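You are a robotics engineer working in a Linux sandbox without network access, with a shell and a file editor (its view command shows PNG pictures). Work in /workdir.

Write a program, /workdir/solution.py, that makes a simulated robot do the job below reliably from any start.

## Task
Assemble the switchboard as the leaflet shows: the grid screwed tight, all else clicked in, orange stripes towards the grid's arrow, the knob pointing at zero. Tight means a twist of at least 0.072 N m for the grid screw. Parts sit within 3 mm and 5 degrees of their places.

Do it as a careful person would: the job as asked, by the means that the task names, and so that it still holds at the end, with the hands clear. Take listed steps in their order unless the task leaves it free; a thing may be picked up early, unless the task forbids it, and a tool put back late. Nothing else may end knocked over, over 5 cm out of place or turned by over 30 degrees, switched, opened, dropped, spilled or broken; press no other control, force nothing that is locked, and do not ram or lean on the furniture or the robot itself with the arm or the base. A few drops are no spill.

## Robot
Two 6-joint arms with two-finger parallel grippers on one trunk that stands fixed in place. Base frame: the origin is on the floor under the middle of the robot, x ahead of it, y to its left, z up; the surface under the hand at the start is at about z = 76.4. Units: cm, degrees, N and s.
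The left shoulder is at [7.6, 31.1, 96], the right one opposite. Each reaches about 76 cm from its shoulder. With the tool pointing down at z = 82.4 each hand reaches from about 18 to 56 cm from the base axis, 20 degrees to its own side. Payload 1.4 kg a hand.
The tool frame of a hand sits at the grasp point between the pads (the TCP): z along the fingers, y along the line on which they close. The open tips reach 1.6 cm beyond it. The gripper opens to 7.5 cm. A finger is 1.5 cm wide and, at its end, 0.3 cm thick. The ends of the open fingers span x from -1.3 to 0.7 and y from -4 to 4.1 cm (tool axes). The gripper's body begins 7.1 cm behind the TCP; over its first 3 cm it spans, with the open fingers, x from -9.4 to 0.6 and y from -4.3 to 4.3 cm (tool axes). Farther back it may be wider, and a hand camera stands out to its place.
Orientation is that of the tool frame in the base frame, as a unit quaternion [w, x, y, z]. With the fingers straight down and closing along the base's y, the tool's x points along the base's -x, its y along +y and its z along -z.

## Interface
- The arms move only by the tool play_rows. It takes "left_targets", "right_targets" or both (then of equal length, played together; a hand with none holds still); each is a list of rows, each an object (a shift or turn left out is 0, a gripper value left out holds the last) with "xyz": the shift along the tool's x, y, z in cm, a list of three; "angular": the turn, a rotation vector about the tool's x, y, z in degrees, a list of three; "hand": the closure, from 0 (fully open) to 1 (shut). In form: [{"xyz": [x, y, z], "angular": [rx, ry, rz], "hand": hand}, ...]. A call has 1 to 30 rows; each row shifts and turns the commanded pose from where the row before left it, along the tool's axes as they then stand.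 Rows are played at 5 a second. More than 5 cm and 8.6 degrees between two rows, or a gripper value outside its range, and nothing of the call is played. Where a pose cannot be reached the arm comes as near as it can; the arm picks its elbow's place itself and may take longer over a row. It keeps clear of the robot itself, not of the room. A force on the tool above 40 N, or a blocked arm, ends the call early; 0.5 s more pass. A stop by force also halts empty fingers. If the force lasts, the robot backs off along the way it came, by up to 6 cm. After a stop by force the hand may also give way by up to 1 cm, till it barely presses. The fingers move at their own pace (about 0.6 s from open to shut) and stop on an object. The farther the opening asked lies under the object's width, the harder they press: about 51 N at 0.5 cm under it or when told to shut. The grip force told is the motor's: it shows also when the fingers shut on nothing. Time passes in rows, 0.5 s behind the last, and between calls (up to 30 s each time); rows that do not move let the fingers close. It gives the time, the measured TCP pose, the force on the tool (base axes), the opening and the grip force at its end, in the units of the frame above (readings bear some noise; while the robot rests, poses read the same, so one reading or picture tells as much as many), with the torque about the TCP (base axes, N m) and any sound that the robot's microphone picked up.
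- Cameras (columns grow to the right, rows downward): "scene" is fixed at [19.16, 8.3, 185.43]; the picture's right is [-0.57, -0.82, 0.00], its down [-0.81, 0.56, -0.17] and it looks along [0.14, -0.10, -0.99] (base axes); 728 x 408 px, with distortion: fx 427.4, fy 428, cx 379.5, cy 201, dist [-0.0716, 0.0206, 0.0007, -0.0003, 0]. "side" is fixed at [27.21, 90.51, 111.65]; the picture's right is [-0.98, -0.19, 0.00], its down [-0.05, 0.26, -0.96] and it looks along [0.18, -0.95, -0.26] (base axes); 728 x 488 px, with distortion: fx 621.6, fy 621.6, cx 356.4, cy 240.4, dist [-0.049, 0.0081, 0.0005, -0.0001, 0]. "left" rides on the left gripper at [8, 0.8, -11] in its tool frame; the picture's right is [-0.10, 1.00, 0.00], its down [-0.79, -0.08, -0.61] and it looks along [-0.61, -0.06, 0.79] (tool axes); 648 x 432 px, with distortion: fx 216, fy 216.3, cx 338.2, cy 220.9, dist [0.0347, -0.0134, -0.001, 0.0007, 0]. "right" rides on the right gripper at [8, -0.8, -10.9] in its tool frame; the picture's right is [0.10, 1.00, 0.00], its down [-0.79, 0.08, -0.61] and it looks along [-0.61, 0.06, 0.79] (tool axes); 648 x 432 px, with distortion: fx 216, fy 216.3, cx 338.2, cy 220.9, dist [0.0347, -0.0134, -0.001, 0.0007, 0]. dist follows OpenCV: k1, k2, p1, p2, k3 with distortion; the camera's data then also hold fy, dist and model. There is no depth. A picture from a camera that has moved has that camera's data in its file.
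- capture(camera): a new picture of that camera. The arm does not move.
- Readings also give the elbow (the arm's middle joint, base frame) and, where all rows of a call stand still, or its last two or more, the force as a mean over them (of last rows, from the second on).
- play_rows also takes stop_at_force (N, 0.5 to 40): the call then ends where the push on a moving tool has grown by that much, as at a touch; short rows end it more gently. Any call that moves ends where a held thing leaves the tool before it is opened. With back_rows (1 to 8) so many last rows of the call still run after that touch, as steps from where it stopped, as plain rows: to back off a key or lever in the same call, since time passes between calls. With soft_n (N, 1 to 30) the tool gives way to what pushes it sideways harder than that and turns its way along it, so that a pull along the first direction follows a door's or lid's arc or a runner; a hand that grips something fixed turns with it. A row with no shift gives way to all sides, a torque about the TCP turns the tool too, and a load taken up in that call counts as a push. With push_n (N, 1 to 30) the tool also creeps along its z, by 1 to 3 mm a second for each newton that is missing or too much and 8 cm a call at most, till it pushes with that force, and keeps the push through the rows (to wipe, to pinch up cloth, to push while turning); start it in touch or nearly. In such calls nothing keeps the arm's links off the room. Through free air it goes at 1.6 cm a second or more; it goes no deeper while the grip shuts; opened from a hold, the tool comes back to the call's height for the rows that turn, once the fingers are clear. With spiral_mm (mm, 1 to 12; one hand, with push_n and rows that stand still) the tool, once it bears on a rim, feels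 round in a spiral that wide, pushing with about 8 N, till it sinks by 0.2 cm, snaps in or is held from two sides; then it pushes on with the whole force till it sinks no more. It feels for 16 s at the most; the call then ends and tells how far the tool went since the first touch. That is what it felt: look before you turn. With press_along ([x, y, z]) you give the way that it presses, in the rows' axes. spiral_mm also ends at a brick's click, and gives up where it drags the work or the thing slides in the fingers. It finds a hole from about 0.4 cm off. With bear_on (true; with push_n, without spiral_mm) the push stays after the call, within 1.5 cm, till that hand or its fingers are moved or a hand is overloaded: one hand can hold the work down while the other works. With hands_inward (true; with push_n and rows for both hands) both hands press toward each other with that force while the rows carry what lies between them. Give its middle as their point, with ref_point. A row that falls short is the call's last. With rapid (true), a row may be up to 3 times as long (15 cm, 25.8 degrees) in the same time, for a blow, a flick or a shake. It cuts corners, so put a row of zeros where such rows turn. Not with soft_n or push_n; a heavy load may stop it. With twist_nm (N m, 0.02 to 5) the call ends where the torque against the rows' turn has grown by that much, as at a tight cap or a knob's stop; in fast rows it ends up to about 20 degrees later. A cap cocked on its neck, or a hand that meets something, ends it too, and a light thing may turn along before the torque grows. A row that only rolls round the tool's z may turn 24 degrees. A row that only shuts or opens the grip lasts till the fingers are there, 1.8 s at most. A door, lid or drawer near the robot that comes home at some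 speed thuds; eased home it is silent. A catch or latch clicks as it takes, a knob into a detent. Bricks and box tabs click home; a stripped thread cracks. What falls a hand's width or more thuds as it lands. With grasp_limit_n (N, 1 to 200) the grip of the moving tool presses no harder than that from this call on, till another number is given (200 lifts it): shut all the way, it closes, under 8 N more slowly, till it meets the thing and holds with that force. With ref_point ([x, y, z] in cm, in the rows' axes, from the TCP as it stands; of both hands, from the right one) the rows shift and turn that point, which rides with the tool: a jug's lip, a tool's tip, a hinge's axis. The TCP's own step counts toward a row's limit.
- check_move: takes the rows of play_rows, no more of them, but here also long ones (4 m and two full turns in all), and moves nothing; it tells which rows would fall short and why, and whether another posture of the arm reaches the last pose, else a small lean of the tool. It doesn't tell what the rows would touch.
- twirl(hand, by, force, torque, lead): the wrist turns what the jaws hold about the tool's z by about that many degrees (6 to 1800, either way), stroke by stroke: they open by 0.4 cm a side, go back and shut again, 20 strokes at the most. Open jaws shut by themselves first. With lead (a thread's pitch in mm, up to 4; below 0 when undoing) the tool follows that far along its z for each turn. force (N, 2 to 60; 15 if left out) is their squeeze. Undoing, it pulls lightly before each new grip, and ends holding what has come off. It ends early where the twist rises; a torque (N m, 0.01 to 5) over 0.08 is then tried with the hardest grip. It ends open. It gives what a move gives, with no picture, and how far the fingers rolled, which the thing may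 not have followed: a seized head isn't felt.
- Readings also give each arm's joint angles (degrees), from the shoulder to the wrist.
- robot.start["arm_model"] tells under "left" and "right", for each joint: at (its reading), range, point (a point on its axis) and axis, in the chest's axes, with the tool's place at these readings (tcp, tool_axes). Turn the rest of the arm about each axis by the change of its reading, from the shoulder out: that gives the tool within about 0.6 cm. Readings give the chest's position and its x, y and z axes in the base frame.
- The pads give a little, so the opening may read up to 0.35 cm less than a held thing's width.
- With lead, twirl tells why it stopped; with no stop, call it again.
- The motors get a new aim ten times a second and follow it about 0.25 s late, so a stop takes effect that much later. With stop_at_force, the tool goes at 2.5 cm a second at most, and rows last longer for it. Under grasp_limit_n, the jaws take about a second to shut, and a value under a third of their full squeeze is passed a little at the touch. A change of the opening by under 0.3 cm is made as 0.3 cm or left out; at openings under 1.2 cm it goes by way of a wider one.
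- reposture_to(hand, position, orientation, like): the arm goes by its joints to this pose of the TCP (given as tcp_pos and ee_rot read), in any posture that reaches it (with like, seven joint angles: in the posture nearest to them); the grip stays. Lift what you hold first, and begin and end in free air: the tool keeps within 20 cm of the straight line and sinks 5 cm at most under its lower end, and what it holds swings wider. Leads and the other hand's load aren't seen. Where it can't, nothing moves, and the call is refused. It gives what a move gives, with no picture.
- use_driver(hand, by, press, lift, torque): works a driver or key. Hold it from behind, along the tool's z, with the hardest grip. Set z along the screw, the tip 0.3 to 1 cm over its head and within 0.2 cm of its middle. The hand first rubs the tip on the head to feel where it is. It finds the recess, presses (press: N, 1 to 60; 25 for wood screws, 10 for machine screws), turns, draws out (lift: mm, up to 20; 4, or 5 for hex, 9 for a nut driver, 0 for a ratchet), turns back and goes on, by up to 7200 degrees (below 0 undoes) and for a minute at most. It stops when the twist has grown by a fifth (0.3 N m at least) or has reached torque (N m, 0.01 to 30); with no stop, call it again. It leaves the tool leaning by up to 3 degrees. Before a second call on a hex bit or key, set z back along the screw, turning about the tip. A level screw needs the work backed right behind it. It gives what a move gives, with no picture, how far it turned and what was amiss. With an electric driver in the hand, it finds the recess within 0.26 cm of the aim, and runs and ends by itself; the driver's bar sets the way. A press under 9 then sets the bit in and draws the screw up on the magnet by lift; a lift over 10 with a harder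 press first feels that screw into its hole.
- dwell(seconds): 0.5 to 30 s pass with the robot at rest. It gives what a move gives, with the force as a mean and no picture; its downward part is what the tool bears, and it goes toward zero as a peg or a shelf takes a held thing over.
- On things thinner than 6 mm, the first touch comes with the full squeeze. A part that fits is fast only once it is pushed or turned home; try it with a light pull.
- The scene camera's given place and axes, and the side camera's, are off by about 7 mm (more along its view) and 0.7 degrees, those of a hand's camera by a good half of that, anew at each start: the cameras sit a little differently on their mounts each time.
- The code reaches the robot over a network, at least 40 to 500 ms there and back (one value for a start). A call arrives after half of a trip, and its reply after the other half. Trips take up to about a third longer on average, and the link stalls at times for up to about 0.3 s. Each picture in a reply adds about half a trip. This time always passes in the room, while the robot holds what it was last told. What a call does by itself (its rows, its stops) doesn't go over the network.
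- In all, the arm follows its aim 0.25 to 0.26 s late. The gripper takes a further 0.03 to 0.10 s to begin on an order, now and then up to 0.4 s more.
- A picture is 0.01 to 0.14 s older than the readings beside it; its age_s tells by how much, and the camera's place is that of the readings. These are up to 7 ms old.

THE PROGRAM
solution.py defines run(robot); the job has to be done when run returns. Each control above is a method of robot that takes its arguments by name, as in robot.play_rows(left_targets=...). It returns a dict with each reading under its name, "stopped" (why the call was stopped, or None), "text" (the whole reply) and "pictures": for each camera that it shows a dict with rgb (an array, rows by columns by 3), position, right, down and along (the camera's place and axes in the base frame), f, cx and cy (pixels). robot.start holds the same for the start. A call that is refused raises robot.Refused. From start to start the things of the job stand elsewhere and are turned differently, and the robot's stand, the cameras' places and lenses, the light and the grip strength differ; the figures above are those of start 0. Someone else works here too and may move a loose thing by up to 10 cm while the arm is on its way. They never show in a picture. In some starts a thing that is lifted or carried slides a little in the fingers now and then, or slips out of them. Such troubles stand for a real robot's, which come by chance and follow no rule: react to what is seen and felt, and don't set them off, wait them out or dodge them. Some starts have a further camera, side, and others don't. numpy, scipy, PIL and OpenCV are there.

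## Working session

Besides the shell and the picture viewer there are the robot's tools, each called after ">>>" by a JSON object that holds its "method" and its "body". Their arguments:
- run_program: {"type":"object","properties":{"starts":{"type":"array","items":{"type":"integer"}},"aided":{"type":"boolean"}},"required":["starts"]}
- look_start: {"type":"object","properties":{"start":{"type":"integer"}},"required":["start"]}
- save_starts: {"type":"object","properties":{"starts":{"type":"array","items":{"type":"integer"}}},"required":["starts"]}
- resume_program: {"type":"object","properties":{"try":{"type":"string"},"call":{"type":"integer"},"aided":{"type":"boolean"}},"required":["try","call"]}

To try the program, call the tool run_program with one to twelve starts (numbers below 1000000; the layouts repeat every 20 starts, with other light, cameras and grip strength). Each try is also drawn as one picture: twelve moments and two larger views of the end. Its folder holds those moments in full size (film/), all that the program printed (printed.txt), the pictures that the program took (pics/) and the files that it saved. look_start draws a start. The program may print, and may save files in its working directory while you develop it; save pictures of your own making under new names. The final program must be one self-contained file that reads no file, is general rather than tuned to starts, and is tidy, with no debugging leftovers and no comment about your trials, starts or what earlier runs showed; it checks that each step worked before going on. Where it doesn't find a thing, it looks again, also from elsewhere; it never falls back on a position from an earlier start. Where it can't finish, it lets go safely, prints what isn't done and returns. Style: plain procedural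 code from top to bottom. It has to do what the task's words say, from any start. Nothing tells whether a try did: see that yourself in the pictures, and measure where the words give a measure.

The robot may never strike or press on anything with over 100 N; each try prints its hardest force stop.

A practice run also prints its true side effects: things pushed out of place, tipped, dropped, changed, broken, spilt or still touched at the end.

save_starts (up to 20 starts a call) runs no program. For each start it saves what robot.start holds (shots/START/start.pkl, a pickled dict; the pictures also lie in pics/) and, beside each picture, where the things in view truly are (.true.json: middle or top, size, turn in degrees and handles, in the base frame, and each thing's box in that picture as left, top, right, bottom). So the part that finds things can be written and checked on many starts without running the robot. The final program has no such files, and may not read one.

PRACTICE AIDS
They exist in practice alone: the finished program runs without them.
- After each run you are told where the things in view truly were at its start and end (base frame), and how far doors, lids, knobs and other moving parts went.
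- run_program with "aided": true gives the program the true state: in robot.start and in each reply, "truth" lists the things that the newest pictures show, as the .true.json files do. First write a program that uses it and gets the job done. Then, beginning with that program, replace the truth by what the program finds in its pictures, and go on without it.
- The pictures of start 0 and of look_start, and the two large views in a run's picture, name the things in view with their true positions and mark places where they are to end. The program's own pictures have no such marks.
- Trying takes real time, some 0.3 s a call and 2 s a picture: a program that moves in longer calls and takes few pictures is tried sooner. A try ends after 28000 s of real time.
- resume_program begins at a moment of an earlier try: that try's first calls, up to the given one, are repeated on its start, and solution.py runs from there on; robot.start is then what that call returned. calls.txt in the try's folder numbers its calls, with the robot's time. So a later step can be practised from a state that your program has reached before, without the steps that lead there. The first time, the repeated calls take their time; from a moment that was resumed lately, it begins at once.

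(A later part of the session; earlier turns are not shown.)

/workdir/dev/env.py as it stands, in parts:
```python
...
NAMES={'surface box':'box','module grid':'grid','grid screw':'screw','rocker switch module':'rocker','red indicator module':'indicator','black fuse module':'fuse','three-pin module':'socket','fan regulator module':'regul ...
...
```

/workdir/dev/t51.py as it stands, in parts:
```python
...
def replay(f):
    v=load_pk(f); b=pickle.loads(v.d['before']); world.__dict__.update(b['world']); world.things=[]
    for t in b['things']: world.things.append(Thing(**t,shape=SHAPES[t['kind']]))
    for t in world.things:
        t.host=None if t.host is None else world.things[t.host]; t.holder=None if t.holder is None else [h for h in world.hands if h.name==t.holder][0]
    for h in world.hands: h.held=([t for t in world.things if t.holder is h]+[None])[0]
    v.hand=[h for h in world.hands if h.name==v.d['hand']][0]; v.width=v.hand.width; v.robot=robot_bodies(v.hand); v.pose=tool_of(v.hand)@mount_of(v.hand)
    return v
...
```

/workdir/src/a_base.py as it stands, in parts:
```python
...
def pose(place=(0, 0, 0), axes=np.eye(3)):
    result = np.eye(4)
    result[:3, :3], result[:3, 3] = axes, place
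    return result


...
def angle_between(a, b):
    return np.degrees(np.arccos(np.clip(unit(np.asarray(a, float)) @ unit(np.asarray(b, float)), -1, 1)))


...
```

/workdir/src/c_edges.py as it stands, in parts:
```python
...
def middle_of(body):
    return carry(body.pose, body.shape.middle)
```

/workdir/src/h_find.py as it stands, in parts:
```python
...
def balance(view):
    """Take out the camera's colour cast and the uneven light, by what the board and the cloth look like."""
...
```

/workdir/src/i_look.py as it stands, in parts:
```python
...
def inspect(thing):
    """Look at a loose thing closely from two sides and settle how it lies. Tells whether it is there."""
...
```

```bash
cd /workdir; cat src/j_plan.py; cat sec odd fn
```

```text
# ---------------------------------------------------------------- choosing how to take a part and where to put it

# A pinch: the yaw of the hand about the part, the point between the pads, the width there, a cost,
# and whether the part can go home held like this.
PINCHES = dict(
    grid=[(90, (0, y, 1.0), 1.3, abs(y) / 7, True) for y in (-3.5, 0, 3.5)]
    + [(0, (x, 0, 0.26), 2.8, 1.5, True) for x in (-3.7, 3.7)],
    plate=[(90, (0, y, 2.27), 1.4, abs(y) / 7, True) for y in (-4, 0, 4)]
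    + [(0, (x, y, 1.4), 3.2, 2, False) for x in (-4, 4) for y in (-8.15, 8.15)],
    knob=[(0, (0, 0, 0.85), 2.7, 0, True)],
    screw=[(0, (0, 0, 1.4), 0.8, 0, True), (0, (0, 0, 0.45), 0.35, 1, False)],
    **{kind: [(90, (0, 0, 2.05), 4.6, 0, True), (0, (0, 0, 2.05), 2 * SHAPES[kind].high[1], 0.7, False)]
       for kind in sum(LOOKALIKES, ())})

# Where on the pads that point may lie (the tool's x and z), and a cost.
CONTACTS = ((0.1, 1.08, 0), (-0.3, 1.08, 0.05), (0.15, 1.35, 0.2), (0.4, 1.22, 0.15), (-0.6, 0.98, 0.15),
            (0.52, 1.42, 0.5), (-0.33, 1.4, 0.5))
ROUND, EITHER_WAY = ("screw", "knob"), ("screw", "fuse", "indicator")
STAGING_COST, BENCH = 2.5, np.array([40.0, 0.0, 0.0])


@functools.lru_cache(None)
def grips_of(kind):
    """All tool poses in a part's frame, but for turns that leave the part's shape as it is."""
    grips, body = [], Record(shape=SHAPES[kind], pose=np.eye(4))
    for yaw, centre, width, cost, final in PINCHES[kind]:
        pitch, contact = lattice(range(-180, 180, 4 if kind == "screw" else 6), range(len(CONTACTS))).T
        x, z, more = np.array(CONTACTS)[contact.astype(int)].T
        tools = pointing(centre, yaw, pitch) @ poses(-np.c_[x, 0 * x, z], np.eye(3))
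        free = clearance(world.hands[0], tools, width + 0.5, [body]) > 0.07
        grips += [Record(tool=tools[k], centre=np.array(centre, float), yaw=yaw, width=width,
                         cost=cost + more[k] if free[k] else np.inf, final=final and free[k] and abs(pitch[k]) < 55)
                  for k in range(len(tools))]
    return grips


def ease(hand, tools, floor, height_at, least_room=3):
    """A cost for each tool pose; it is infinite where the arm cannot get there or the hand plainly meets something."""
    points, berth = hand_points(hand, 1.5)
    outer, bulk = ConvexHull(points).vertices, np.vstack([PALM_POINTS[::3], carry(hand.mount, CAMERA_POINTS)])
    cost, some = np.full(tools.shape[:-2], np.inf), tools[..., 2, 2] < -0.5
    lowest = (tools[some][:, 2] @ np.c_[points[outer], np.ones(len(outer))].T - berth[outer]).min(1)
    some[some] = lowest > np.broadcast_to(floor, cost.shape)[some]
    tools = tools[some]
    room, tilt = joint_room(joints_for(hand, tools)), np.degrees(np.arccos(np.clip(-tools[:, 2, 2], -1, 1)))
    placed = bulk @ np.swapaxes(tools[:, :3, :3], 1, 2) + tools[:, None, :3, 3]
    fits = (room > least_room) & (placed[..., 2] > height_at(placed) + 0.6).all(1)
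    cost[some] = np.where(fits, 6 / (np.abs(room) + 3) + 0.35 * (tilt / 45) ** 2, np.inf)
    return cost


def seat_costs(hand, part, tools, grips, height_at):
    """For each turn of the part and each grip: the cost of putting it home. A steep tool and camera are best."""
    cost = ease(hand, tools, BOARD_Z + 2, height_at, 4) + [0 if grip.final else np.inf for grip in grips]
    sight = -tools[..., 2, :3] @ unit((0, 0, 1.2) - hand.mount[:3, 3])
    tilt, slant = (np.degrees(np.arccos(np.clip(cosine, -1, 1))) for cosine in (-tools[..., 2, 2], sight))
    cost += (np.maximum(tilt - 20, 0) / 16) ** 2 + 0.6 * (slant / 45) ** 2
    widths = np.broadcast_to([grip.width for grip in grips], cost.shape)
    for width in np.unique(widths[np.isfinite(cost)]):
        for opening in (width - 0.2, loose_opening(width)):
            some = np.isfinite(cost) & (widths == width)
            if some.any():
                cost[some] += np.where(clearance(hand, tools[some], opening, obstacles(part)) > 0.03, 0, np.inf)
    return cost


def loose_opening(width):
    return max(width + 0.55, 1.6)


def free_places(part, seat, height_at):
    """A few level places with room round them, handy for both arms, where the part can be set down: x, y, z, cost."""
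    half, ways = part.shape.high[:2], circle(0, 0, 1, 32)
    extent = 1 / np.abs(ways @ seat[:2, :2] / half).max(1) if part.shape.radius > 6 else np.full(32, norm(half))
    places = lattice(np.arange(20 + extent[0], 58, 1.5), np.arange(-42, 43, 1.5))
    level, margins = height_at(places), np.arange(-extent.max(), 12, 0.7)
    rings = np.maximum(extent + margins[:, None], 0)[..., None] * ways
    rises = height_at(places[:, None, None] + rings) - level[:, None, None]
    uneven, crowded = (np.abs(rises) > 0.1).mean(2), (rises > 1.2).mean(2)
    cost = (6 * uneven[:, margins < 3.5].mean(1) + 4 * crowded.mean(1) + 0.8 * (level < BOARD_Z - 0.1)
            + norm(places - seat[:2, 3], axis=1) / 40 + (np.maximum(norm(places - (6, 0), axis=1) - 30, 0) / 25) ** 2
            + (places[:, 1] / 35) ** 2 + np.maximum(28 - places[:, 0], 0) / 4)
    cost[uneven[:, margins < 1.3].any(1) | (level > BOARD_Z + 0.1)] = np.inf
    chosen = []
    while len(chosen) < 8 and np.isfinite(cost.min()):
        chosen.append(np.r_[places[cost.argmin()], level[cost.argmin()], cost.min()])
        cost[norm(places - chosen[-1][:2], axis=1) < 8] = np.inf
    return np.reshape(chosen, (-1, 4))


def stages_of(part, seat, places, yaw):
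    """Ways to set the part down when the hand has this yaw about it: the poses in which it is let go, slightly
    tipped perhaps, and those in which it comes to rest. A large part stays square to its seat."""
    shape, axis = part.shape, turn((0, 0, yaw))[:, 1]
    rests = (78, -78) if part.kind == "screw" else (0,) if shape.radius > 6 else (0, 90, -90, 180)
    tips = (0, 20, -20, 42, -42) if part.kind == "screw" else (0,) if shape.radius > 6 else (0, 8, -8, 16, -16)
    headings = yaw_of(seat) + np.arange(0, 360, 180 if shape.radius > 6 else 24)
    place, heading, rest = lattice(range(len(places)), headings, rests).T
    place = places[place.astype(int)]

    def frames(angles):
        axes = turns(2, heading) @ Rotation.from_rotvec(np.outer(np.radians(angles), axis)).as_matrix()
        lowest = (axes[:, 2] @ (shape.corners - shape.middle).T).min(1)
        return poses(place[:, :3] - np.outer(lowest, UP) - axes @ shape.middle, axes)

    return Record(rest=frames(rest), release=np.array([frames(rest + tip * np.sign(rest + 0.1)) for tip in tips]),
                  floor=place[:, 2], cost=0.4 * place[:, 3] + np.abs(tips)[:, None] / max(max(tips), 1))


def onward_costs(stages, grips, seats, seat, height_at):
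    """For each turn of the part: what it would cost to get it home from each stage, or a guess where it can't be."""
    useful = np.flatnonzero(np.isfinite(seats).any((0, 1)))
    tilt = np.degrees(np.arccos(np.clip(stages.rest[:, 2, 2], -1, 1)))
    best = np.tile(9 + tilt / 22 + norm(stages.rest[:, :2, 3] - seat[:2, 3], axis=1) / 12, (seats.shape[1], 1))
    for (index, hand), half in itertools.product(enumerate(world.hands), (0, 1)) if len(useful) else ():
        tools = stages.rest[:, None] @ (flat(0, 0, 0, 180 * half) @ np.array([grips[g].tool for g in useful]))
        picks = ease(hand, tools, stages.floor[:, None] + 0.03, height_at, 6) + [grips[g].cost for g in useful]
        turned = np.roll(seats[index], half * seats.shape[1] // 2, axis=0)[:, useful]
        best = np.minimum(best, (picks + turned[:, None]).min(2))
    return best


def way_out(hand, tool, opening, bodies, ways):
    """The first of the shifts by which the open hand can come to the tool pose and leave it."""
    for way in ways:
        tools = poses(tool[:3, 3] + np.vstack([np.outer((0, 0.15, 0.4, 0.7, 1), way), way + UP]), tool[:3, :3])
        if (joint_room(joints_for(hand, tools[:-1])) > 1).all() and (clearance(hand, tools, opening, bodies) > 0.03).all():
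            return way
    return None


def approach_of(hand, part, tool, width):
    """The opening with which to come to the part, and the shift that leads away from it; None if there is no room."""
    others, back = obstacles(part), -tool[:3, 2]
    sideways, corners = unit(np.cross(tool[:3, 1], UP)), carry(part.pose, part.shape.corners)
    sideways *= np.sign(sideways[0])
    ways = [3.5 * UP, 3.5 * back, 2 * UP + 2 * unit(back * (1, 1, 0)), 4 * sideways + 1.5 * UP, 5.5 * sideways + 0.1 * UP]
    least = min(0.9, gaps(corners, [SHELF]).min() - 0.12)
    ways = [way for way in ways if min(gaps(corners + shift, [SHELF]).min() for shift in (way / 3, way, way + 3 * UP)) > least]
    if clearance(hand, tool[None], width, others)[0] > 0.03:
        for opening in np.minimum(width + np.array([1.6, 0.9, 2.6]), FULL_OPENING):
            way = way_out(hand, tool, opening, others + [part], ways)
            if way is not None:
                return opening, way
    return None


def best_stage(plan, part, stages, spin, turned, height_at):
    """Adds to the plan where to set the part down, should it not go home at once; returns the cost from there on."""
    plan.release = None
    if stages is not None:
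        tools = stages.release @ inv(plan.hold @ turned)
        costs = STAGING_COST + stages.cost + stages.onward[spin] + ease(plan.hand, tools, stages.floor + 0.03, height_at)
        for at in zip(*np.unravel_index(np.argsort(costs, axis=None)[:6], costs.shape)):
            if costs[at] < np.inf and way_out(plan.hand, tools[at], plan.width + 1.2, obstacles(part), [3.5 * UP]) is not None:
                plan.release, plan.rest = tools[at], stages.rest[at[1]] @ inv(turned)
                plan.floor = stages.floor[at[1]]
                return costs[at]
    return np.inf


def plan_move(part, seat, unease=0.0):
    """The best way to move the part: home if that goes well, else to a place where it lies better.

    Unease adds chance to the costs, so that what has failed is not simply done again."""
    grips, spins = grips_of(part.kind), np.arange(0, 360, 15 if part.kind in ROUND else 180)
    turned = poses(np.zeros(3), turns(2, spins))
    held = np.array([grip.tool for grip in grips])
    heights, wide_heights = relief(obstacles(part), BENCH, 60, 0.6), relief(obstacles(part), BENCH, 60, 1.0, 5)
    releases = shifted(seat, 0.3 * UP * (part.kind == "screw")) @ turned
    seats = np.array([seat_costs(hand, part, releases[:, None] @ held, grips, heights) for hand in world.hands])
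    seat_spin = np.indices(seats.shape)[1]
    if part.kind in EITHER_WAY:
        seat_spin[:], seats[:] = seats.argmin(1)[:, None], seats.min(1)[:, None]
    places = free_places(part, seat, heights)
    stages = {yaw: stages_of(part, seat, places, yaw) for yaw in {grip.yaw for grip in grips} if len(places)}
    for each in stages.values():
        each.onward = onward_costs(each, grips, seats, seat, wide_heights)
    least = STAGING_COST + min((each.onward.min() + each.cost.min() for each in stages.values()), default=np.inf)

    # A lying screw that is out of reach for a square pinch is fetched askew; the fingers turn it as they close.
    askew = range(-110, 115, 5) if part.kind == "screw" and abs(part.pose[2, 2]) < 0.96 else (0,)
    random, offers = np.random.default_rng(int(100 * unease)), []
    floor = min(carry(part.pose, part.shape.corners)[:, 2].min(), BOARD_Z) - 0.9 * (part.kind != "screw")
    for (index, hand), skew in itertools.product(enumerate(world.hands), askew):
        pivot = carry(part.pose, grips[0].centre)
        frames = nudged(part.pose, np.r_[0, 0, 0, 0, 0, skew], pivot) @ turned
        level = np.argsort(np.abs(frames[:, 2, 1]))[:2 if skew else None]
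        tools = frames[level, None] @ held
        picks = (ease(hand, tools, floor, heights, 1.5) + [grip.cost for grip in grips] + np.sqrt(abs(skew)) / 2 + 0.2 * hand.parked
                 + 4 * np.abs(tools[..., 2, 1]) + unease * random.random((len(level), len(grips) // len(CONTACTS))).repeat(len(CONTACTS), 1))
        direct = seats[index, level] + (np.inf if skew else 0)
        offers += [(picks[s, g] + min(direct[s, g], least), picks[s, g], direct[s, g], index, level[s], g, tools[s, g])
                   for s, g in np.argwhere(np.isfinite(picks))]
    best = Record(cost=np.inf)
    for bound, pick, direct, index, s, g, tool in sorted(offers, key=lambda offer: offer[0])[:4000]:
        if bound > best.cost - 0.1:
            break
        hand, grip = world.hands[index], grips[g]
        plan = Record(hand=hand, grip=inv(part.pose) @ tool, hold=inv(turned[s] @ grip.tool), width=grip.width,
                      centre=carry(turned[s], grip.centre), spin=flat(0, 0, 0, spins[seat_spin[index, s, g]] - spins[s]))
        staged = best_stage(plan, part, stages.get(grip.yaw), s, turned[s], wide_heights)
        plan.cost, plan.home = pick + min(direct, staged), direct <= staged
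        approach = approach_of(hand, part, tool, grip.width) if plan.cost < best.cost else None
        if approach is not None:
            best, (plan.opening, plan.away) = plan, approach
    return best if np.isfinite(best.cost) else None
#!/bin/bash
# sec RUN START KIND [k]: the log of the k-th fit of that kind, without plain looks
awk -v K="$3" -v N="${4:-1}" '($0 ~ "FIT "K"$" || (K=="tighten" && $0 ~ /TIGHTEN$/)){n++} n==N{print} n==N && ($0 ~ "FIT "K" ->" || $0 ~ /TIGHTEN ->/){exit}' /workdir/runs/$1_start$2/log.txt | grep -v -E "^ *[0-9]+ c[0-9]+ +\. p[0-9]+ [lr] *([a-z]{3}:[0-9]+/(0.[6-9]|1.0) *)?$" | grep -v "${X:-xxxx}" | sed -E 's/ +/ /g; s/\[ /[/g; s/ \]/]/g; s/^ //' | cut -d' ' -f2- | cut -c1-${W:-170} | head -${L:-30}
#!/bin/bash
# odd RUN [start]: only the anomalies of a run's logs
for d in /workdir/runs/$1_start${2:-*}; do echo "== ${d##*/}"
grep -E 'False|NONE|None|said|FAILED|REFUSED|Error|File|RESULT|AUDIT|END|seek ->|faces' $d/log.txt | grep -v -E 'press [0-9]+ False|since the first touch|spiral_mm False|seek -> True|faces True|turned \(2.5, 45' | sed -E 's/ +/ /g; s/\[ /[/g; s/ \]/]/g; s/^ //' | cut -d' ' -f2- | cut -c1-${W:-150} | head -${N:-14}
done
#!/bin/bash
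for n in "$@"; do awk -v n="$n" '$0 ~ "^def "n"\\(" {p=1; print; next} p && /^[^ ]/ {exit} p' <(cat /workdir/src/*.py) | cat -s; done
```

```bash
cd /workdir; L=45 ./sec 040 7 fuse; echo; L=45 ./sec 040 7 plate
```

```text
c535 FIT fuse
c538 afresh indicator [-0.26 -0.01 -0. -0.14 -0.12 2.07] 69/0.58
c538 . p104 r roc:43/0.1 MISSED rocker 
c540 inspect True fuse[27.0, -8.3, 78.2] yaw 16 tilt 83 TRUE d[-0.04 0.05 -0.05] yaw -74 tilt 90
c540 plan left HOME cost 3.1 tilt 54 hold 30 w4.6 open 6.2 pad [0.15 1.35] away [0. 0. 3.5]
c545 afresh fuse [0.05 0.17 0.05 0.33 -0.11 0.95] 74/0.61
c551 afresh fuse [0.03 -0.11 0.06 -4.43 -1.51 -1.35] 28/0.84
c551 take True w 4.52 g 56.8 slip [-0.06 0.01 0.12 0.18 -4.7 0.19] TRUE d[-0.46 0.26 -0.03] yaw -74 tilt 90
c554 . p109 l gri:90/0.4 fus:66/0.7 
c558 afresh fuse [0.01 -0.05 -0.42 -3.09 -0.06 -0.24] 31/0.96
c564 afresh fuse [0. -0.06 0.03 -1.69 -0.19 -0.08] 31/0.96
c564 . p112 l gri:158/0.4 fus:31/1.0 
c566 line_up True off [0.08 0.03 1.75 0.09 -0.43 -0.11] TRUE d[0.04 0. 0.39] yaw -177 tilt 2
c568 press 4 False F [-1. 1. 3.] h 0.64
c569 press 10 False F [-1. 2. 7.] h 0.26
c570 press 19 False F [-2. 5. 15.] h 0.32
c571 press 30 False F [-2. 6. 23.] h 0.42
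c572 press 3 False F [1. -2. 8.] h 0.16
c580 press 30 False F [-2. 6. 23.] z 82.92
c591 . p114 l box:191/0.0 gri:135/0.0 roc:38/0.0 roc:43/0.0 roc:37/0.0 MISSED box grid rocker rocker rocker 
c591 click_in False TRUE d[0.01 0.06 0.44] yaw -177 tilt 6
c593 . p115 l box:120/0.0 gri:119/0.0 roc:46/0.0 roc:55/0.0 roc:39/0.0 roc:47/0.0 fus:43/0.0 MISSED box grid rocker rocker rocker rocker fuse 
c595 . p116 l box:171/0.0 gri:138/0.0 roc:33/0.0 fus:69/0.0 MISSED box grid rocker fuse 
c595 off_seat inf inf TRUE d[0.01 0.06 0.44] yaw -177 tilt 6
c595 put_home False off [-0. -0. -0. 0. -0. 0.] TRUE d[0.01 0.06 0.44] yaw -177 tilt 6
c597 . p117 l box:120/0.0 gri:127/0.0 roc:44/0.0 roc:55/0.0 roc:36/0.0 MISSED box grid rocker rocker rocker 
c599 . p118 l box:216/0.0 gri:309/0.0 roc:32/0.0 roc:39/0.0 MISSED box grid rocker rocker 
c599 inspect False fuse[36.0, 8.0, 81.2] yaw -177 tilt 0 TRUE d[0.01 0.06 0.44] yaw -177 tilt 6
c599 seek fuse
c601 afresh regulator [0.1 -0.67 -0.02 0.07 -0.01 4.97] 67/0.70
c601 . p119 l box:130/0.0 gri:139/0.0 MISSED box grid 
c603 . p120 l box:84/0.0 gri:170/0.0 roc:42/0.0 roc:35/0.0 MISSED box grid rocker rocker 
c605 . p121 l box:150/0.0 gri:188/0.0 roc:30/0.0 roc:34/0.0 roc:32/0.0 roc:41/0.0 MISSED box grid rocker rocker rocker rocker 
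c607 . p122 l box:153/0.0 gri:134/0.0 roc:40/0.0 roc:40/0.0 roc:40/0.0 MISSED box grid rocker rocker rocker 
c608 . p123 l box:145/0.0 gri:129/0.0 roc:40/0.0 roc:40/0.0 roc:39/0.0 MISSED box grid rocker rocker rocker 
c610 . p124 l box:106/0.0 gri:72/0.0 MISSED box grid ALL OFF
c612 . p125 l box:96/0.0 MISSED box ALL OFF
c615 . p126 r box:146/0.0 gri:204/0.0 roc:33/0.0 roc:40/0.0 MISSED box grid rocker rocker 
c619 . p128 r box:157/0.0 gri:135/0.0 roc:33/0.0 MISSED box grid rocker 
c619 seek -> True
c619 fuse[74.2, -35.8, 77.9] yaw 88 tilt 175 TRUE d[-38.15 43.87 3.69] yaw -177 tilt 6
c623 inspect False fuse[74.2, -35.8, 77.9] yaw 88 tilt 175 TRUE d[-38.14 43.87 3.69] yaw -177 tilt 6
c623 seek fuse
c625 . p131 r box:140/0.0 gri:116/0.0 roc:37/0.0 MISSED box grid rocker 
c628 . p132 l box:145/0.0 gri:209/0.0 roc:34/0.0 roc:45/0.0 reg:81/0.0 MISSED box grid rocker rocker regulator 

c899 FIT plate
c903 inspect True plate[54.7, -18.2, 78.8] yaw 0 tilt 0 TRUE d[-0.1 -0.07 -0.02] yaw 0 tilt 0
c903 plan right HOME cost 1.4 tilt 6 hold 6 w1.4 open 3.0 pad [0.4 1.22] away [0. 0. 3.5]
c913 take True w 1.51 g 57.3 slip [0.07 0. -0.04 -0.04 -0.19 -0.12] TRUE d[-0.19 -0.04 -0.04] yaw -0 tilt 0
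c919 . p232 r pla:377/0.5 soc:58/0.4 
c921 . p233 r pla:349/0.6 soc:58/0.4 
c921 line_up True off [0.03 -0.09 2.3 -0.2 -0.18 -0.22] TRUE d[0.06 -0.09 -0.05] yaw -1 tilt 0
c924 press 4 False F [2. 1. 3.] h 0.94
c930 press 4 False F [0. 1. 4.] h 0.96
c934 press 4 False F [0. 0. 3.] h 0.90
c940 press 4 False F [1. 1. 4.] h 0.90
c945 press 4 False F [1. 1. 4.] h 0.89
c951 press 4 False F [1. 1. 4.] h 0.89
c959 . p235 r pla:386/0.5 soc:60/0.4 
c962 . p236 r pla:363/0.7 soc:56/0.4 
c964 . p237 r pla:366/0.5 
c964 line_up True off [0.03 0.02 2.27 0.13 -0.11 -0.04] TRUE d[0.06 -0.11 -0.01] yaw -1 tilt 0
c968 press 4 False F [1. 1. 4.] h 0.87
c972 press 4 False F [1. 1. 4.] h 0.92
c977 press 4 False F [1. 1. 4.] h 0.89
c983 press 4 False F [-0. -0. 3.] h 0.83
c989 press 4 False F [2. 2. 4.] h 0.93
c995 press 4 False F [0. 0. 3.] h 0.86
c1002 . p239 r pla:356/0.6 soc:58/0.4 
c1004 . p240 r pla:353/0.5 soc:58/0.4 
c1004 line_up True off [0.06 -0.09 2.25 -0.27 0.09 -0.45] TRUE d[0.03 -0.13 -0.09] yaw -2 tilt 0
c1009 press 4 False F [2. 1. 4.] h 0.93
c1014 press 4 False F [1. 1. 4.] h 0.93
c1018 press 4 False F [1. 1. 4.] h 0.85
c1024 press 4 False F [0. 1. 4.] h 0.90
c1030 press 4 False F [1. 2. 4.] h 0.92
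c1036 press 4 False F [1. 1. 4.] h 0.91
c1038 put_home False off [-0.05 0.01 2.81 -0.17 0.29 0.05] TRUE d[0.03 -0.13 -0.05] yaw -1 tilt 1
c1044 set_down plate[40.1, -18.0, 78.6] yaw -1 tilt 0
c1048 inspect True plate[40.1, -18.2, 78.8] yaw -0 tilt 0 TRUE d[-0.09 -0.06 -0.05] yaw -1 tilt 0
c1048 plan right HOME cost 1.3 tilt 12 hold 12 w1.4 open 3.0 pad [0.4 1.22] away [0. 0. 3.5]
c1058 take True w 1.51 g 57.5 slip [0.01 0.01 -0.06 -0.28 0.11 -0.17] TRUE d[-0.05 -0.03 -0.05] yaw -1 tilt 0
c1063 . p248 r gri:91/0.4 pla:394/0.5 
c1063 line_up True off [0.03 -0.04 2.4 -0.24 0.07 -0.21] TRUE d[0.05 -0.04 -0.04] yaw -1 tilt 0
c1066 press 4 False F [0. 0. 4.] h 0.87
c1072 press 4 False F [1. 1. 4.] h 0.90
c1076 press 4 False F [0. 0. 4.] h 0.86
c1080 press 4 False F [1. 1. 4.] h 0.89
c1085 press 4 False F [1. 0. 4.] h 0.90
c1091 press 4 False F [1. 1. 4.] h 0.89
```

```bash
cd /workdir; cat dev/pk.py | head -40; grep -n "c5[5-9][0-9] " runs/040_start7/log.txt | cut -c1-150 | head -40; sed -n '566,592p' runs/040_start7/calls.txt | cut -c1-220
```

```text
# pk.py RUN START n n n  : tile logged looks with overlays (env S scale, C columns, CROP x0,y0,x1,y1, RAW=1)
from env import *
d=glob.glob(f'/workdir/runs/{sys.argv[1]}*start{sys.argv[2]}')[0]; ims=[]; s=float(os.environ.get('S',1))
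for n in sys.argv[3:]:
    v=load_pk(f'{d}/p{int(n):03d}.pk'); hb=[Record(shape=PALM,pose=v.d["tool"])]+[Record(shape=f,pose=v.d['tool']@flat(0,sd*v.d['width']/2,0)) for f,sd in zip(FINGERS,(1,-1))]
    im=draw(v,[] if os.environ.get('RAW') else v.bodies,hb,s) if not os.environ.get('RAW') else cv2.resize((255*(np.clip(v.rgb[...,::-1],0,255)/255)**.75).astype('u1'),None,fx=s,fy=s,interpolation=cv2.INTER_CUBIC)
    if os.environ.get('CROP'): a,b,c,e=(int(int(x)*s) for x in os.environ['CROP'].split(',')); im=im[b:e,a:c]
    ims.append(label(im,n))
tile(ims,int(os.environ.get('C',2)))
250: 1003 c551      afresh fuse [ 0.03 -0.11  0.06 -4.43 -1.51 -1.35] 28/0.84
251: 1003 c551      . p108 l fus:28/0.8 
252: 1003 c551    take True w 4.52 g 56.8 slip [-0.06  0.01  0.12  0.18 -4.7   0.19]  TRUE d[-0.46  0.26 -0.03] yaw -74 tilt 90
253: 1011 c554        . p109 l gri:90/0.4 fus:66/0.7 
254: 1015 c558        afresh fuse [ 0.01 -0.05 -0.42 -3.09 -0.06 -0.24] 31/0.96
255: 1015 c558        . p110 l fus:31/1.0 
256: 1018 c561        . p111 l fus:54/0.9 
257: 1021 c564        afresh fuse [ 0.   -0.06  0.03 -1.69 -0.19 -0.08] 31/0.96
258: 1021 c564        . p112 l gri:158/0.4 fus:31/1.0 
259: 1023 c566        . p113 l fus:40/0.8 
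260: 1023 c566      line_up True off [ 0.08  0.03  1.75  0.09 -0.43 -0.11]  TRUE d[0.04 0.   0.39] yaw -177 tilt 2
261: 1028 c568      press 4 False F [-1.  1.  3.] h 0.64
262: 1030 c569      press 10 False F [-1.  2.  7.] h 0.26
263: 1032 c570      press 19 False F [-2.  5. 15.] h 0.32
264: 1034 c571      press 30 False F [-2.  6. 23.] h 0.42
265: 1036 c572      press 3 False F [ 1. -2.  8.] h 0.16
266: 1049 c580        press 30 False F [-2.  6. 23.] z 82.92
267: 1063 c591        . p114 l box:191/0.0 gri:135/0.0 roc:38/0.0 roc:43/0.0 roc:37/0.0 MISSED box grid rocker rocker rocker 
268: 1063 c591      click_in False  TRUE d[0.01 0.06 0.44] yaw -177 tilt 6
269: 1066 c593        . p115 l box:120/0.0 gri:119/0.0 roc:46/0.0 roc:55/0.0 roc:39/0.0 roc:47/0.0 fus:43/0.0 MISSED box grid rocker rocker rocker roc
270: 1069 c595        . p116 l box:171/0.0 gri:138/0.0 roc:33/0.0 fus:69/0.0 MISSED box grid rocker fuse 
271: 1069 c595      off_seat inf inf  TRUE d[0.01 0.06 0.44] yaw -177 tilt 6
272: 1069 c595    put_home False off [-0. -0. -0.  0. -0.  0.]  TRUE d[0.01 0.06 0.44] yaw -177 tilt 6
273: 1072 c597      . p117 l box:120/0.0 gri:127/0.0 roc:44/0.0 roc:55/0.0 roc:36/0.0 MISSED box grid rocker rocker rocker 
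274: 1076 c599      . p118 l box:216/0.0 gri:309/0.0 roc:32/0.0 roc:39/0.0 MISSED box grid rocker rocker 
275: 1076 c599    inspect False fuse[36.0, 8.0, 81.2] yaw -177 tilt 0  TRUE d[0.01 0.06 0.44] yaw -177 tilt 6
276: 1076 c599    seek fuse
566 1023.4 s capture
567 1025.6 s play_rows
568 1027.9 s play_rows
569 1029.8 s play_rows
570 1031.7 s play_rows
571 1033.6 s play_rows
572 1035.7 s play_rows
573 1036.8 s play_rows
574 1038.3 s play_rows
575 1039.6 s play_rows
576 1041.0 s play_rows
577 1041.9 s play_rows
578 1044.2 s play_rows
579 1046.5 s play_rows
580 1048.8 s play_rows
581 1050.1 s play_rows
582 1051.4 s play_rows
583 1052.7 s play_rows
584 1054.0 s play_rows
585 1055.4 s play_rows
586 1056.7 s play_rows
587 1058.0 s play_rows
588 1059.3 s play_rows
589 1061.2 s play_rows
590 1062.8 s play_rows
591 1063.0 s capture
592 1066.0 s play_rows
```

```bash
cd /workdir; S=1 C=2 python dev/pk.py 040 7 111 112 114 117
```

```text
(no output)
```

View /workdir/v/t.png

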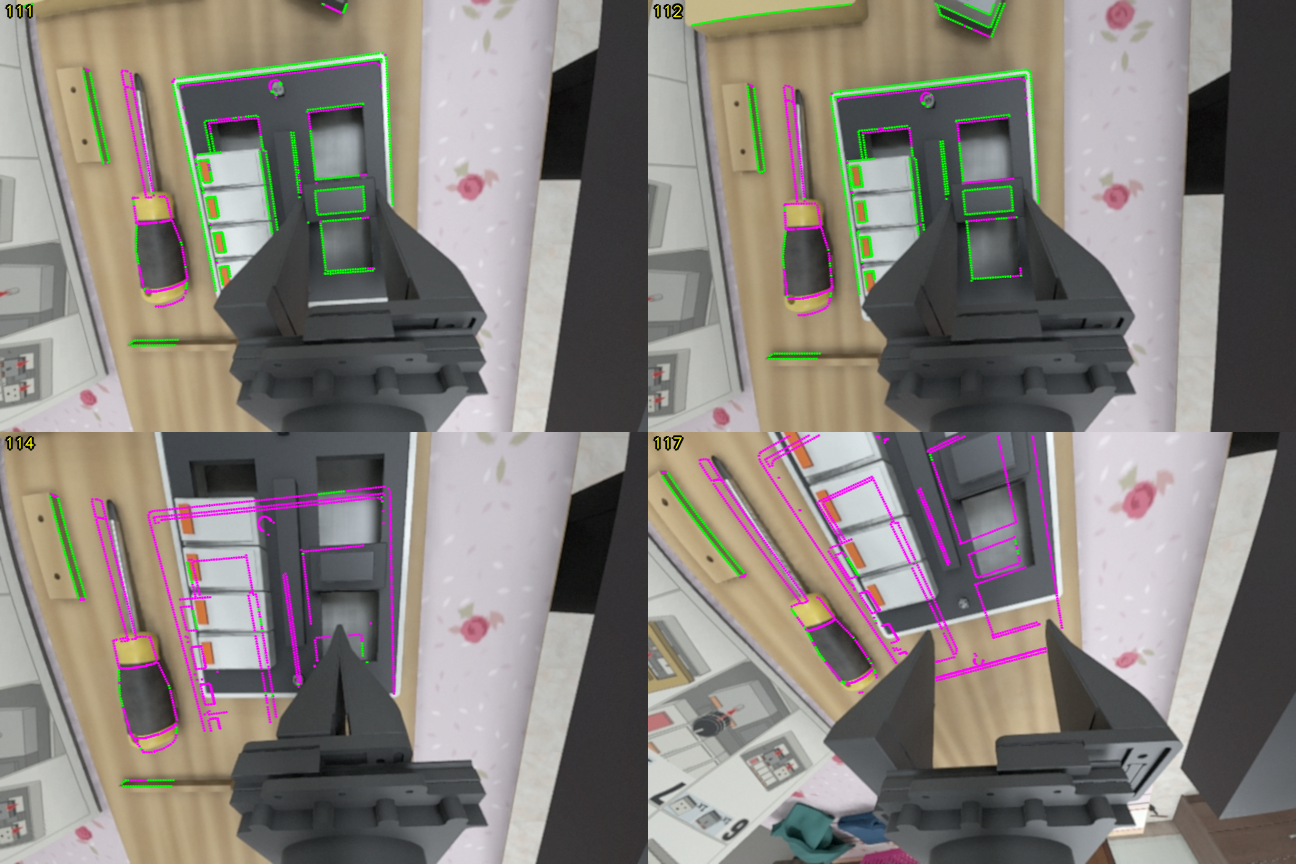

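```bash
cd /workdir; L=40 ./sec 040 12 fuse; echo; L=30 ./sec 040 12 indicator
```

```text
c615 FIT fuse
c619 inspect True fuse[24.4, -38.5, 77.8] yaw -61 tilt 86 TRUE d[-0.52 -2.3 -0.14] yaw -61 tilt 90
c619 plan right stage cost 5.4 tilt 20 hold 66 w4.6 open 6.2 pad [0.1 1.08] away [0. 0. 3.5] rest [34.61 13.5 77.29] 0
c629 take True w 4.5 g 56.9 slip [-0.01 0.01 0.07 0.08 0.39 0.04] TRUE d[-0.46 -2.29 -0.05] yaw 34 tilt 90
c630 said: heard: thud | stopped in row 6 (right hand): the held thing left the tool
c630 travel FAILED right
c630 set_down fuse[29.7, -34.9, 78.3] yaw -59 tilt 76 LOST
c630 seek fuse
c632 . p149 r ind:33/0.2 MISSED indicator 
c634 afresh indicator [-0.18 0.82 0.01 0.02 -0.01 2.26] 57/0.74
c634 seek -> True
c634 fuse[25.6, -28.6, 78.7] yaw 119 tilt 76 TRUE d[-0.52 -2.29 0.07] yaw 119 tilt 76
c638 inspect False fuse[25.6, -28.6, 78.7] yaw 119 tilt 76 TRUE d[-0.52 -2.29 0.07] yaw 119 tilt 76
c638 seek fuse
c642 seek -> True
c642 fuse[25.5, -28.3, 79.0] yaw -53 tilt 104 TRUE d[-0.47 -2.6 -0.25] yaw 119 tilt 76
c646 afresh box [0.2 1.93 0.02 0.03 0.01 -1.95] 43/0.85
c646 inspect False fuse[25.5, -28.3, 79.0] yaw -53 tilt 104 TRUE d[-1.18 -0.13 -0.24] yaw 117 tilt 76
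c646 seek fuse
c650 seek -> True
c650 fuse[25.5, -28.6, 78.7] yaw -61 tilt 76 TRUE d[-1.22 0.19 0.09] yaw 117 tilt 76
c654 inspect False fuse[25.5, -28.6, 78.7] yaw -61 tilt 76 TRUE d[-1.22 0.19 0.09] yaw 117 tilt 76
c654 seek fuse
c658 . p162 r ind:32/0.4 
c658 seek -> True
c658 fuse[24.7, -27.8, 79.7] yaw 130 tilt 173 TRUE d[-0.35 -0.58 -0.87] yaw 117 tilt 76
c662 inspect False fuse[24.7, -27.8, 79.7] yaw 130 tilt 173 TRUE d[-0.35 -0.58 -0.87] yaw 117 tilt 76
c662 FIT fuse -> False cpu 130

c662 FIT indicator
c666 inspect True indicator[24.5, -24.5, 77.9] yaw -10 tilt 86 TRUE d[-0.19 0.03 -0.18] yaw 170 tilt 90
c666 plan right HOME cost 3.3 tilt 44 hold 42 w4.6 open 5.5 pad [-0.3 1.08] away [0. 0. 3.5]
c669 . p167 r ind:108/0.0 MISSED indicator 
c669 sight FAILED indicator (np.int64(108), 0)
c670 take False w 5.47 g 0.1 moved [0. -0. 0. -0. 0. 0.] TRUE d[-0.17 0. -0.12] yaw 171 tilt 90
c674 inspect True indicator[24.4, -24.5, 77.8] yaw 170 tilt 84 TRUE d[-0.16 0.02 -0.01] yaw 170 tilt 90
c674 plan right HOME cost 3.6 tilt 42 hold 42 w4.6 open 5.5 pad [-0.3 1.08] away [0. 0. 3.5]
c676 . p170 r ind:108/0.0 MISSED indicator 
c676 sight FAILED indicator (np.int64(108), 0)
c677 take False w 5.47 g 0.0 moved [0. 0. 0. -0. -0. -0.] TRUE d[-0.16 0.02 0.01] yaw 170 tilt 90
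c681 inspect True indicator[24.4, -24.5, 77.8] yaw 170 tilt 84 TRUE d[-0.16 0.01 0.01] yaw 170 tilt 90
c681 plan right HOME cost 3.3 tilt 42 hold 42 w4.6 open 5.5 pad [-0.3 1.08] away [0. 0. 3.5]
c683 . p173 r ind:107/0.0 MISSED indicator 
c683 sight FAILED indicator (np.int64(107), 0)
c684 take False w 5.47 g 0.1 moved [0. 0. 0. 0. -0. 0.] TRUE d[-0.16 0.01 0.02] yaw 170 tilt 90
c688 inspect True indicator[24.4, -24.5, 77.7] yaw 170 tilt 84 TRUE d[-0.16 -0. 0.02] yaw 170 tilt 90
c688 plan right HOME cost 3.2 tilt 42 hold 42 w4.6 open 5.5 pad [-0.3 1.08] away [0. 0. 3.5]
c690 afresh box [0.13 0.11 0. -0.01 0.01 -0.17] 99/0.68
c690 . p176 r ind:106/0.0 MISSED indicator 
c690 sight FAILED indicator (np.int64(106), 0)
c691 take False w 5.47 g 0.1 moved [0. 0. -0. 0. 0. -0.] TRUE d[-0.1 0.17 0.03] yaw 170 tilt 90
c695 inspect True indicator[24.4, -24.5, 77.8] yaw 171 tilt 84 TRUE d[-0.1 0.15 0.01] yaw 170 tilt 90
c695 plan right HOME cost 4.4 tilt 42 hold 42 w4.6 open 5.5 pad [-0.3 1.08] away [0. 0. 3.5]
c698 . p179 r ind:107/0.0 MISSED indicator 
c698 sight FAILED indicator (np.int64(107), 0)
c699 take False w 5.47 g 0.0 moved [-0. 0. 0. 0. -0. -0.] TRUE d[-0.04 0.07 0.01] yaw 170 tilt 90
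c699 FIT indicator -> False cpu 147
```

```bash
cd /workdir; S=1 C=2 python dev/pk.py 040 12 151 152 166 170; cat dev/t66.py dev/t51.py
```

```text
# t66.py RUN START KIND n n : replay a search for one lost thing
from t51 import *
d=f'/workdir/runs/{sys.argv[1]}_start{sys.argv[2]}'
views=[]
for n in sys.argv[4:]:
    v=replay(f'{d}/p{int(n):03d}.pk'); v.pose=v.d['pose']; balance(v); views.append(v)
T=[t for t in things_of(sys.argv[3]) if t.lost]; E=[evidence(v,scenery(),stride=2) for v in views]; W=[whole(t) for t in T]; ims=[]
S=seeds_of(W,E,8); print([t['centre'] for v in views for t in v.d['truth'] if NAMES.get(t['name'])==sys.argv[3]])
for s in S: print(s[:2].round(1),[(middle_of(o).round(1).tolist(),round(o.total),round(o.covered),round(o.share,2)) for o in offers_at(s,W,E,scenery())])
for v in views:
    im=(255*(np.clip(v.rgb[...,::-1],0,255)/255)**.75).astype('u1')
    for s in S: cv2.circle(im,tuple(project(v,s).astype(int).tolist()),18,(255,0,0),1)
    ims.append(cv2.resize(im,None,fx=.75,fy=.75,interpolation=cv2.INTER_AREA))
tile(ims,2)
# t51.py RUN START n.. : replay refine from the state before each picture
from env import *
import env
np.set_printoptions(suppress=True,precision=2,linewidth=200)
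def replay(f):
    v=load_pk(f); b=pickle.loads(v.d['before']); world.__dict__.update(b['world']); world.things=[]
    for t in b['things']: world.things.append(Thing(**t,shape=SHAPES[t['kind']]))
    for t in world.things:
        t.host=None if t.host is None else world.things[t.host]; t.holder=None if t.holder is None else [h for h in world.hands if h.name==t.holder][0]
    for h in world.hands: h.held=([t for t in world.things if t.holder is h]+[None])[0]
    v.hand=[h for h in world.hands if h.name==v.d['hand']][0]; v.width=v.hand.width; v.robot=robot_bodies(v.hand); v.pose=tool_of(v.hand)@mount_of(v.hand)
    return v
if __name__=='__main__':
  for n in sys.argv[3:]:
    v=replay(f'/workdir/runs/{sys.argv[1]}_start{sys.argv[2]}/p{int(n):03d}.pk'); e=v.hand.error.copy(); p=v.pose; t0=time.time()
    refine(v); print(n,' '.join(f'{t.kind[:3]}:{c}/{s:.1f}' for t,(c,s) in v.shares.items() if c>8),twist_between(p,v.pose),(v.hand.error-e)[:6],'%.1fs'%(time.time()-t0))
```

View /workdir/v/t.png

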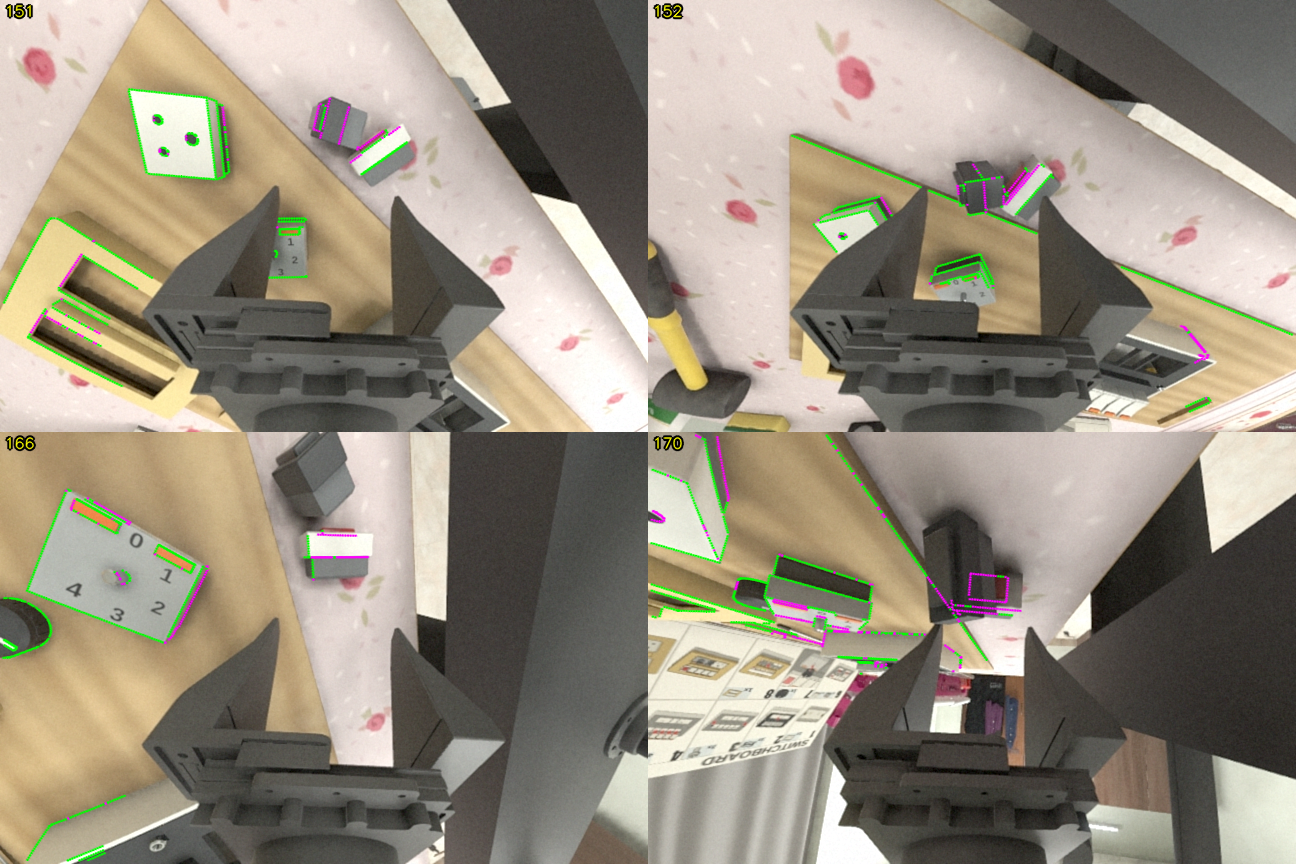

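```bash
cd /workdir/dev; cat > t70.py <<'E'
# t70.py RUN START KIND n n : replay inspect (n = first of the two pictures)
from t51 import *
d=f'/workdir/runs/{sys.argv[1]}_start{sys.argv[2]}'
def views_of(d,ns):
    views=[]
    for n in ns:
        v=replay(f'{d}/p{int(n):03d}.pk'); v.pose=v.d['pose']; balance(v); views.append(v)
    for t in world.things: t.duds=[]
    return views,world.things[pickle.loads(views[0].d['before'])['ignore'][0]]
if __name__=='__main__':
  for n in sys.argv[3:]:
    views,thing=views_of(d,(int(n),int(n)+1)); it=iter(views); env.look_at=lambda *a,**k:next(it)
    old=env.offers_at
    def oa(seed,*a):
        r=old(seed,*a); print('  seed',seed[:2].round(1),[(o.kind[:3],middle_of(o).round(1).tolist(),round(angle_between(o.pose[:3,2],UP)),round(o.total),round(o.covered),round(o.share,2)) for o in r]); return r
    env.offers_at=oa; print(n,thing.kind,middle_of(thing),[t['centre'] for t in views[0].d['truth'] if NAMES.get(t['name'])==thing.kind]); print('  ->',env.inspect(thing)); env.offers_at=old
E
grep -n "c63[0-9] \|c64[0-9] \|c65[0-9] \|c66[0-2] " ../runs/040_start12/log.txt | cut -c1-60 | grep " p1\|inspect" | awk '{printf "%s ",$4=="."?$5:$3=="."?$4:"|"}'; echo; python t70.py 040 12 151 155 159
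```

```text
p149 p150 p151 p152 | p153 p154 p155 p156 | p157 p158 p159 p160 | p161 p162 p163 p164 | 
151 fuse [ 25.56 -28.58  78.73] [[25.6, -28.9, 78.7]]
  seed [ 25.6 -28.6] []
  -> False
155 fuse [ 25.51 -28.28  79.04] [[25.6, -28.9, 78.7]]
  seed [ 25.5 -28.3] [('ind', [25.3, -28.2, 79.0], 105, 3485, 4321, np.float64(0.6))]
  -> False
159 fuse [ 25.55 -28.59  78.71] [[25.6, -28.9, 78.7]]
  seed [ 25.5 -28.6] []
  -> False
```

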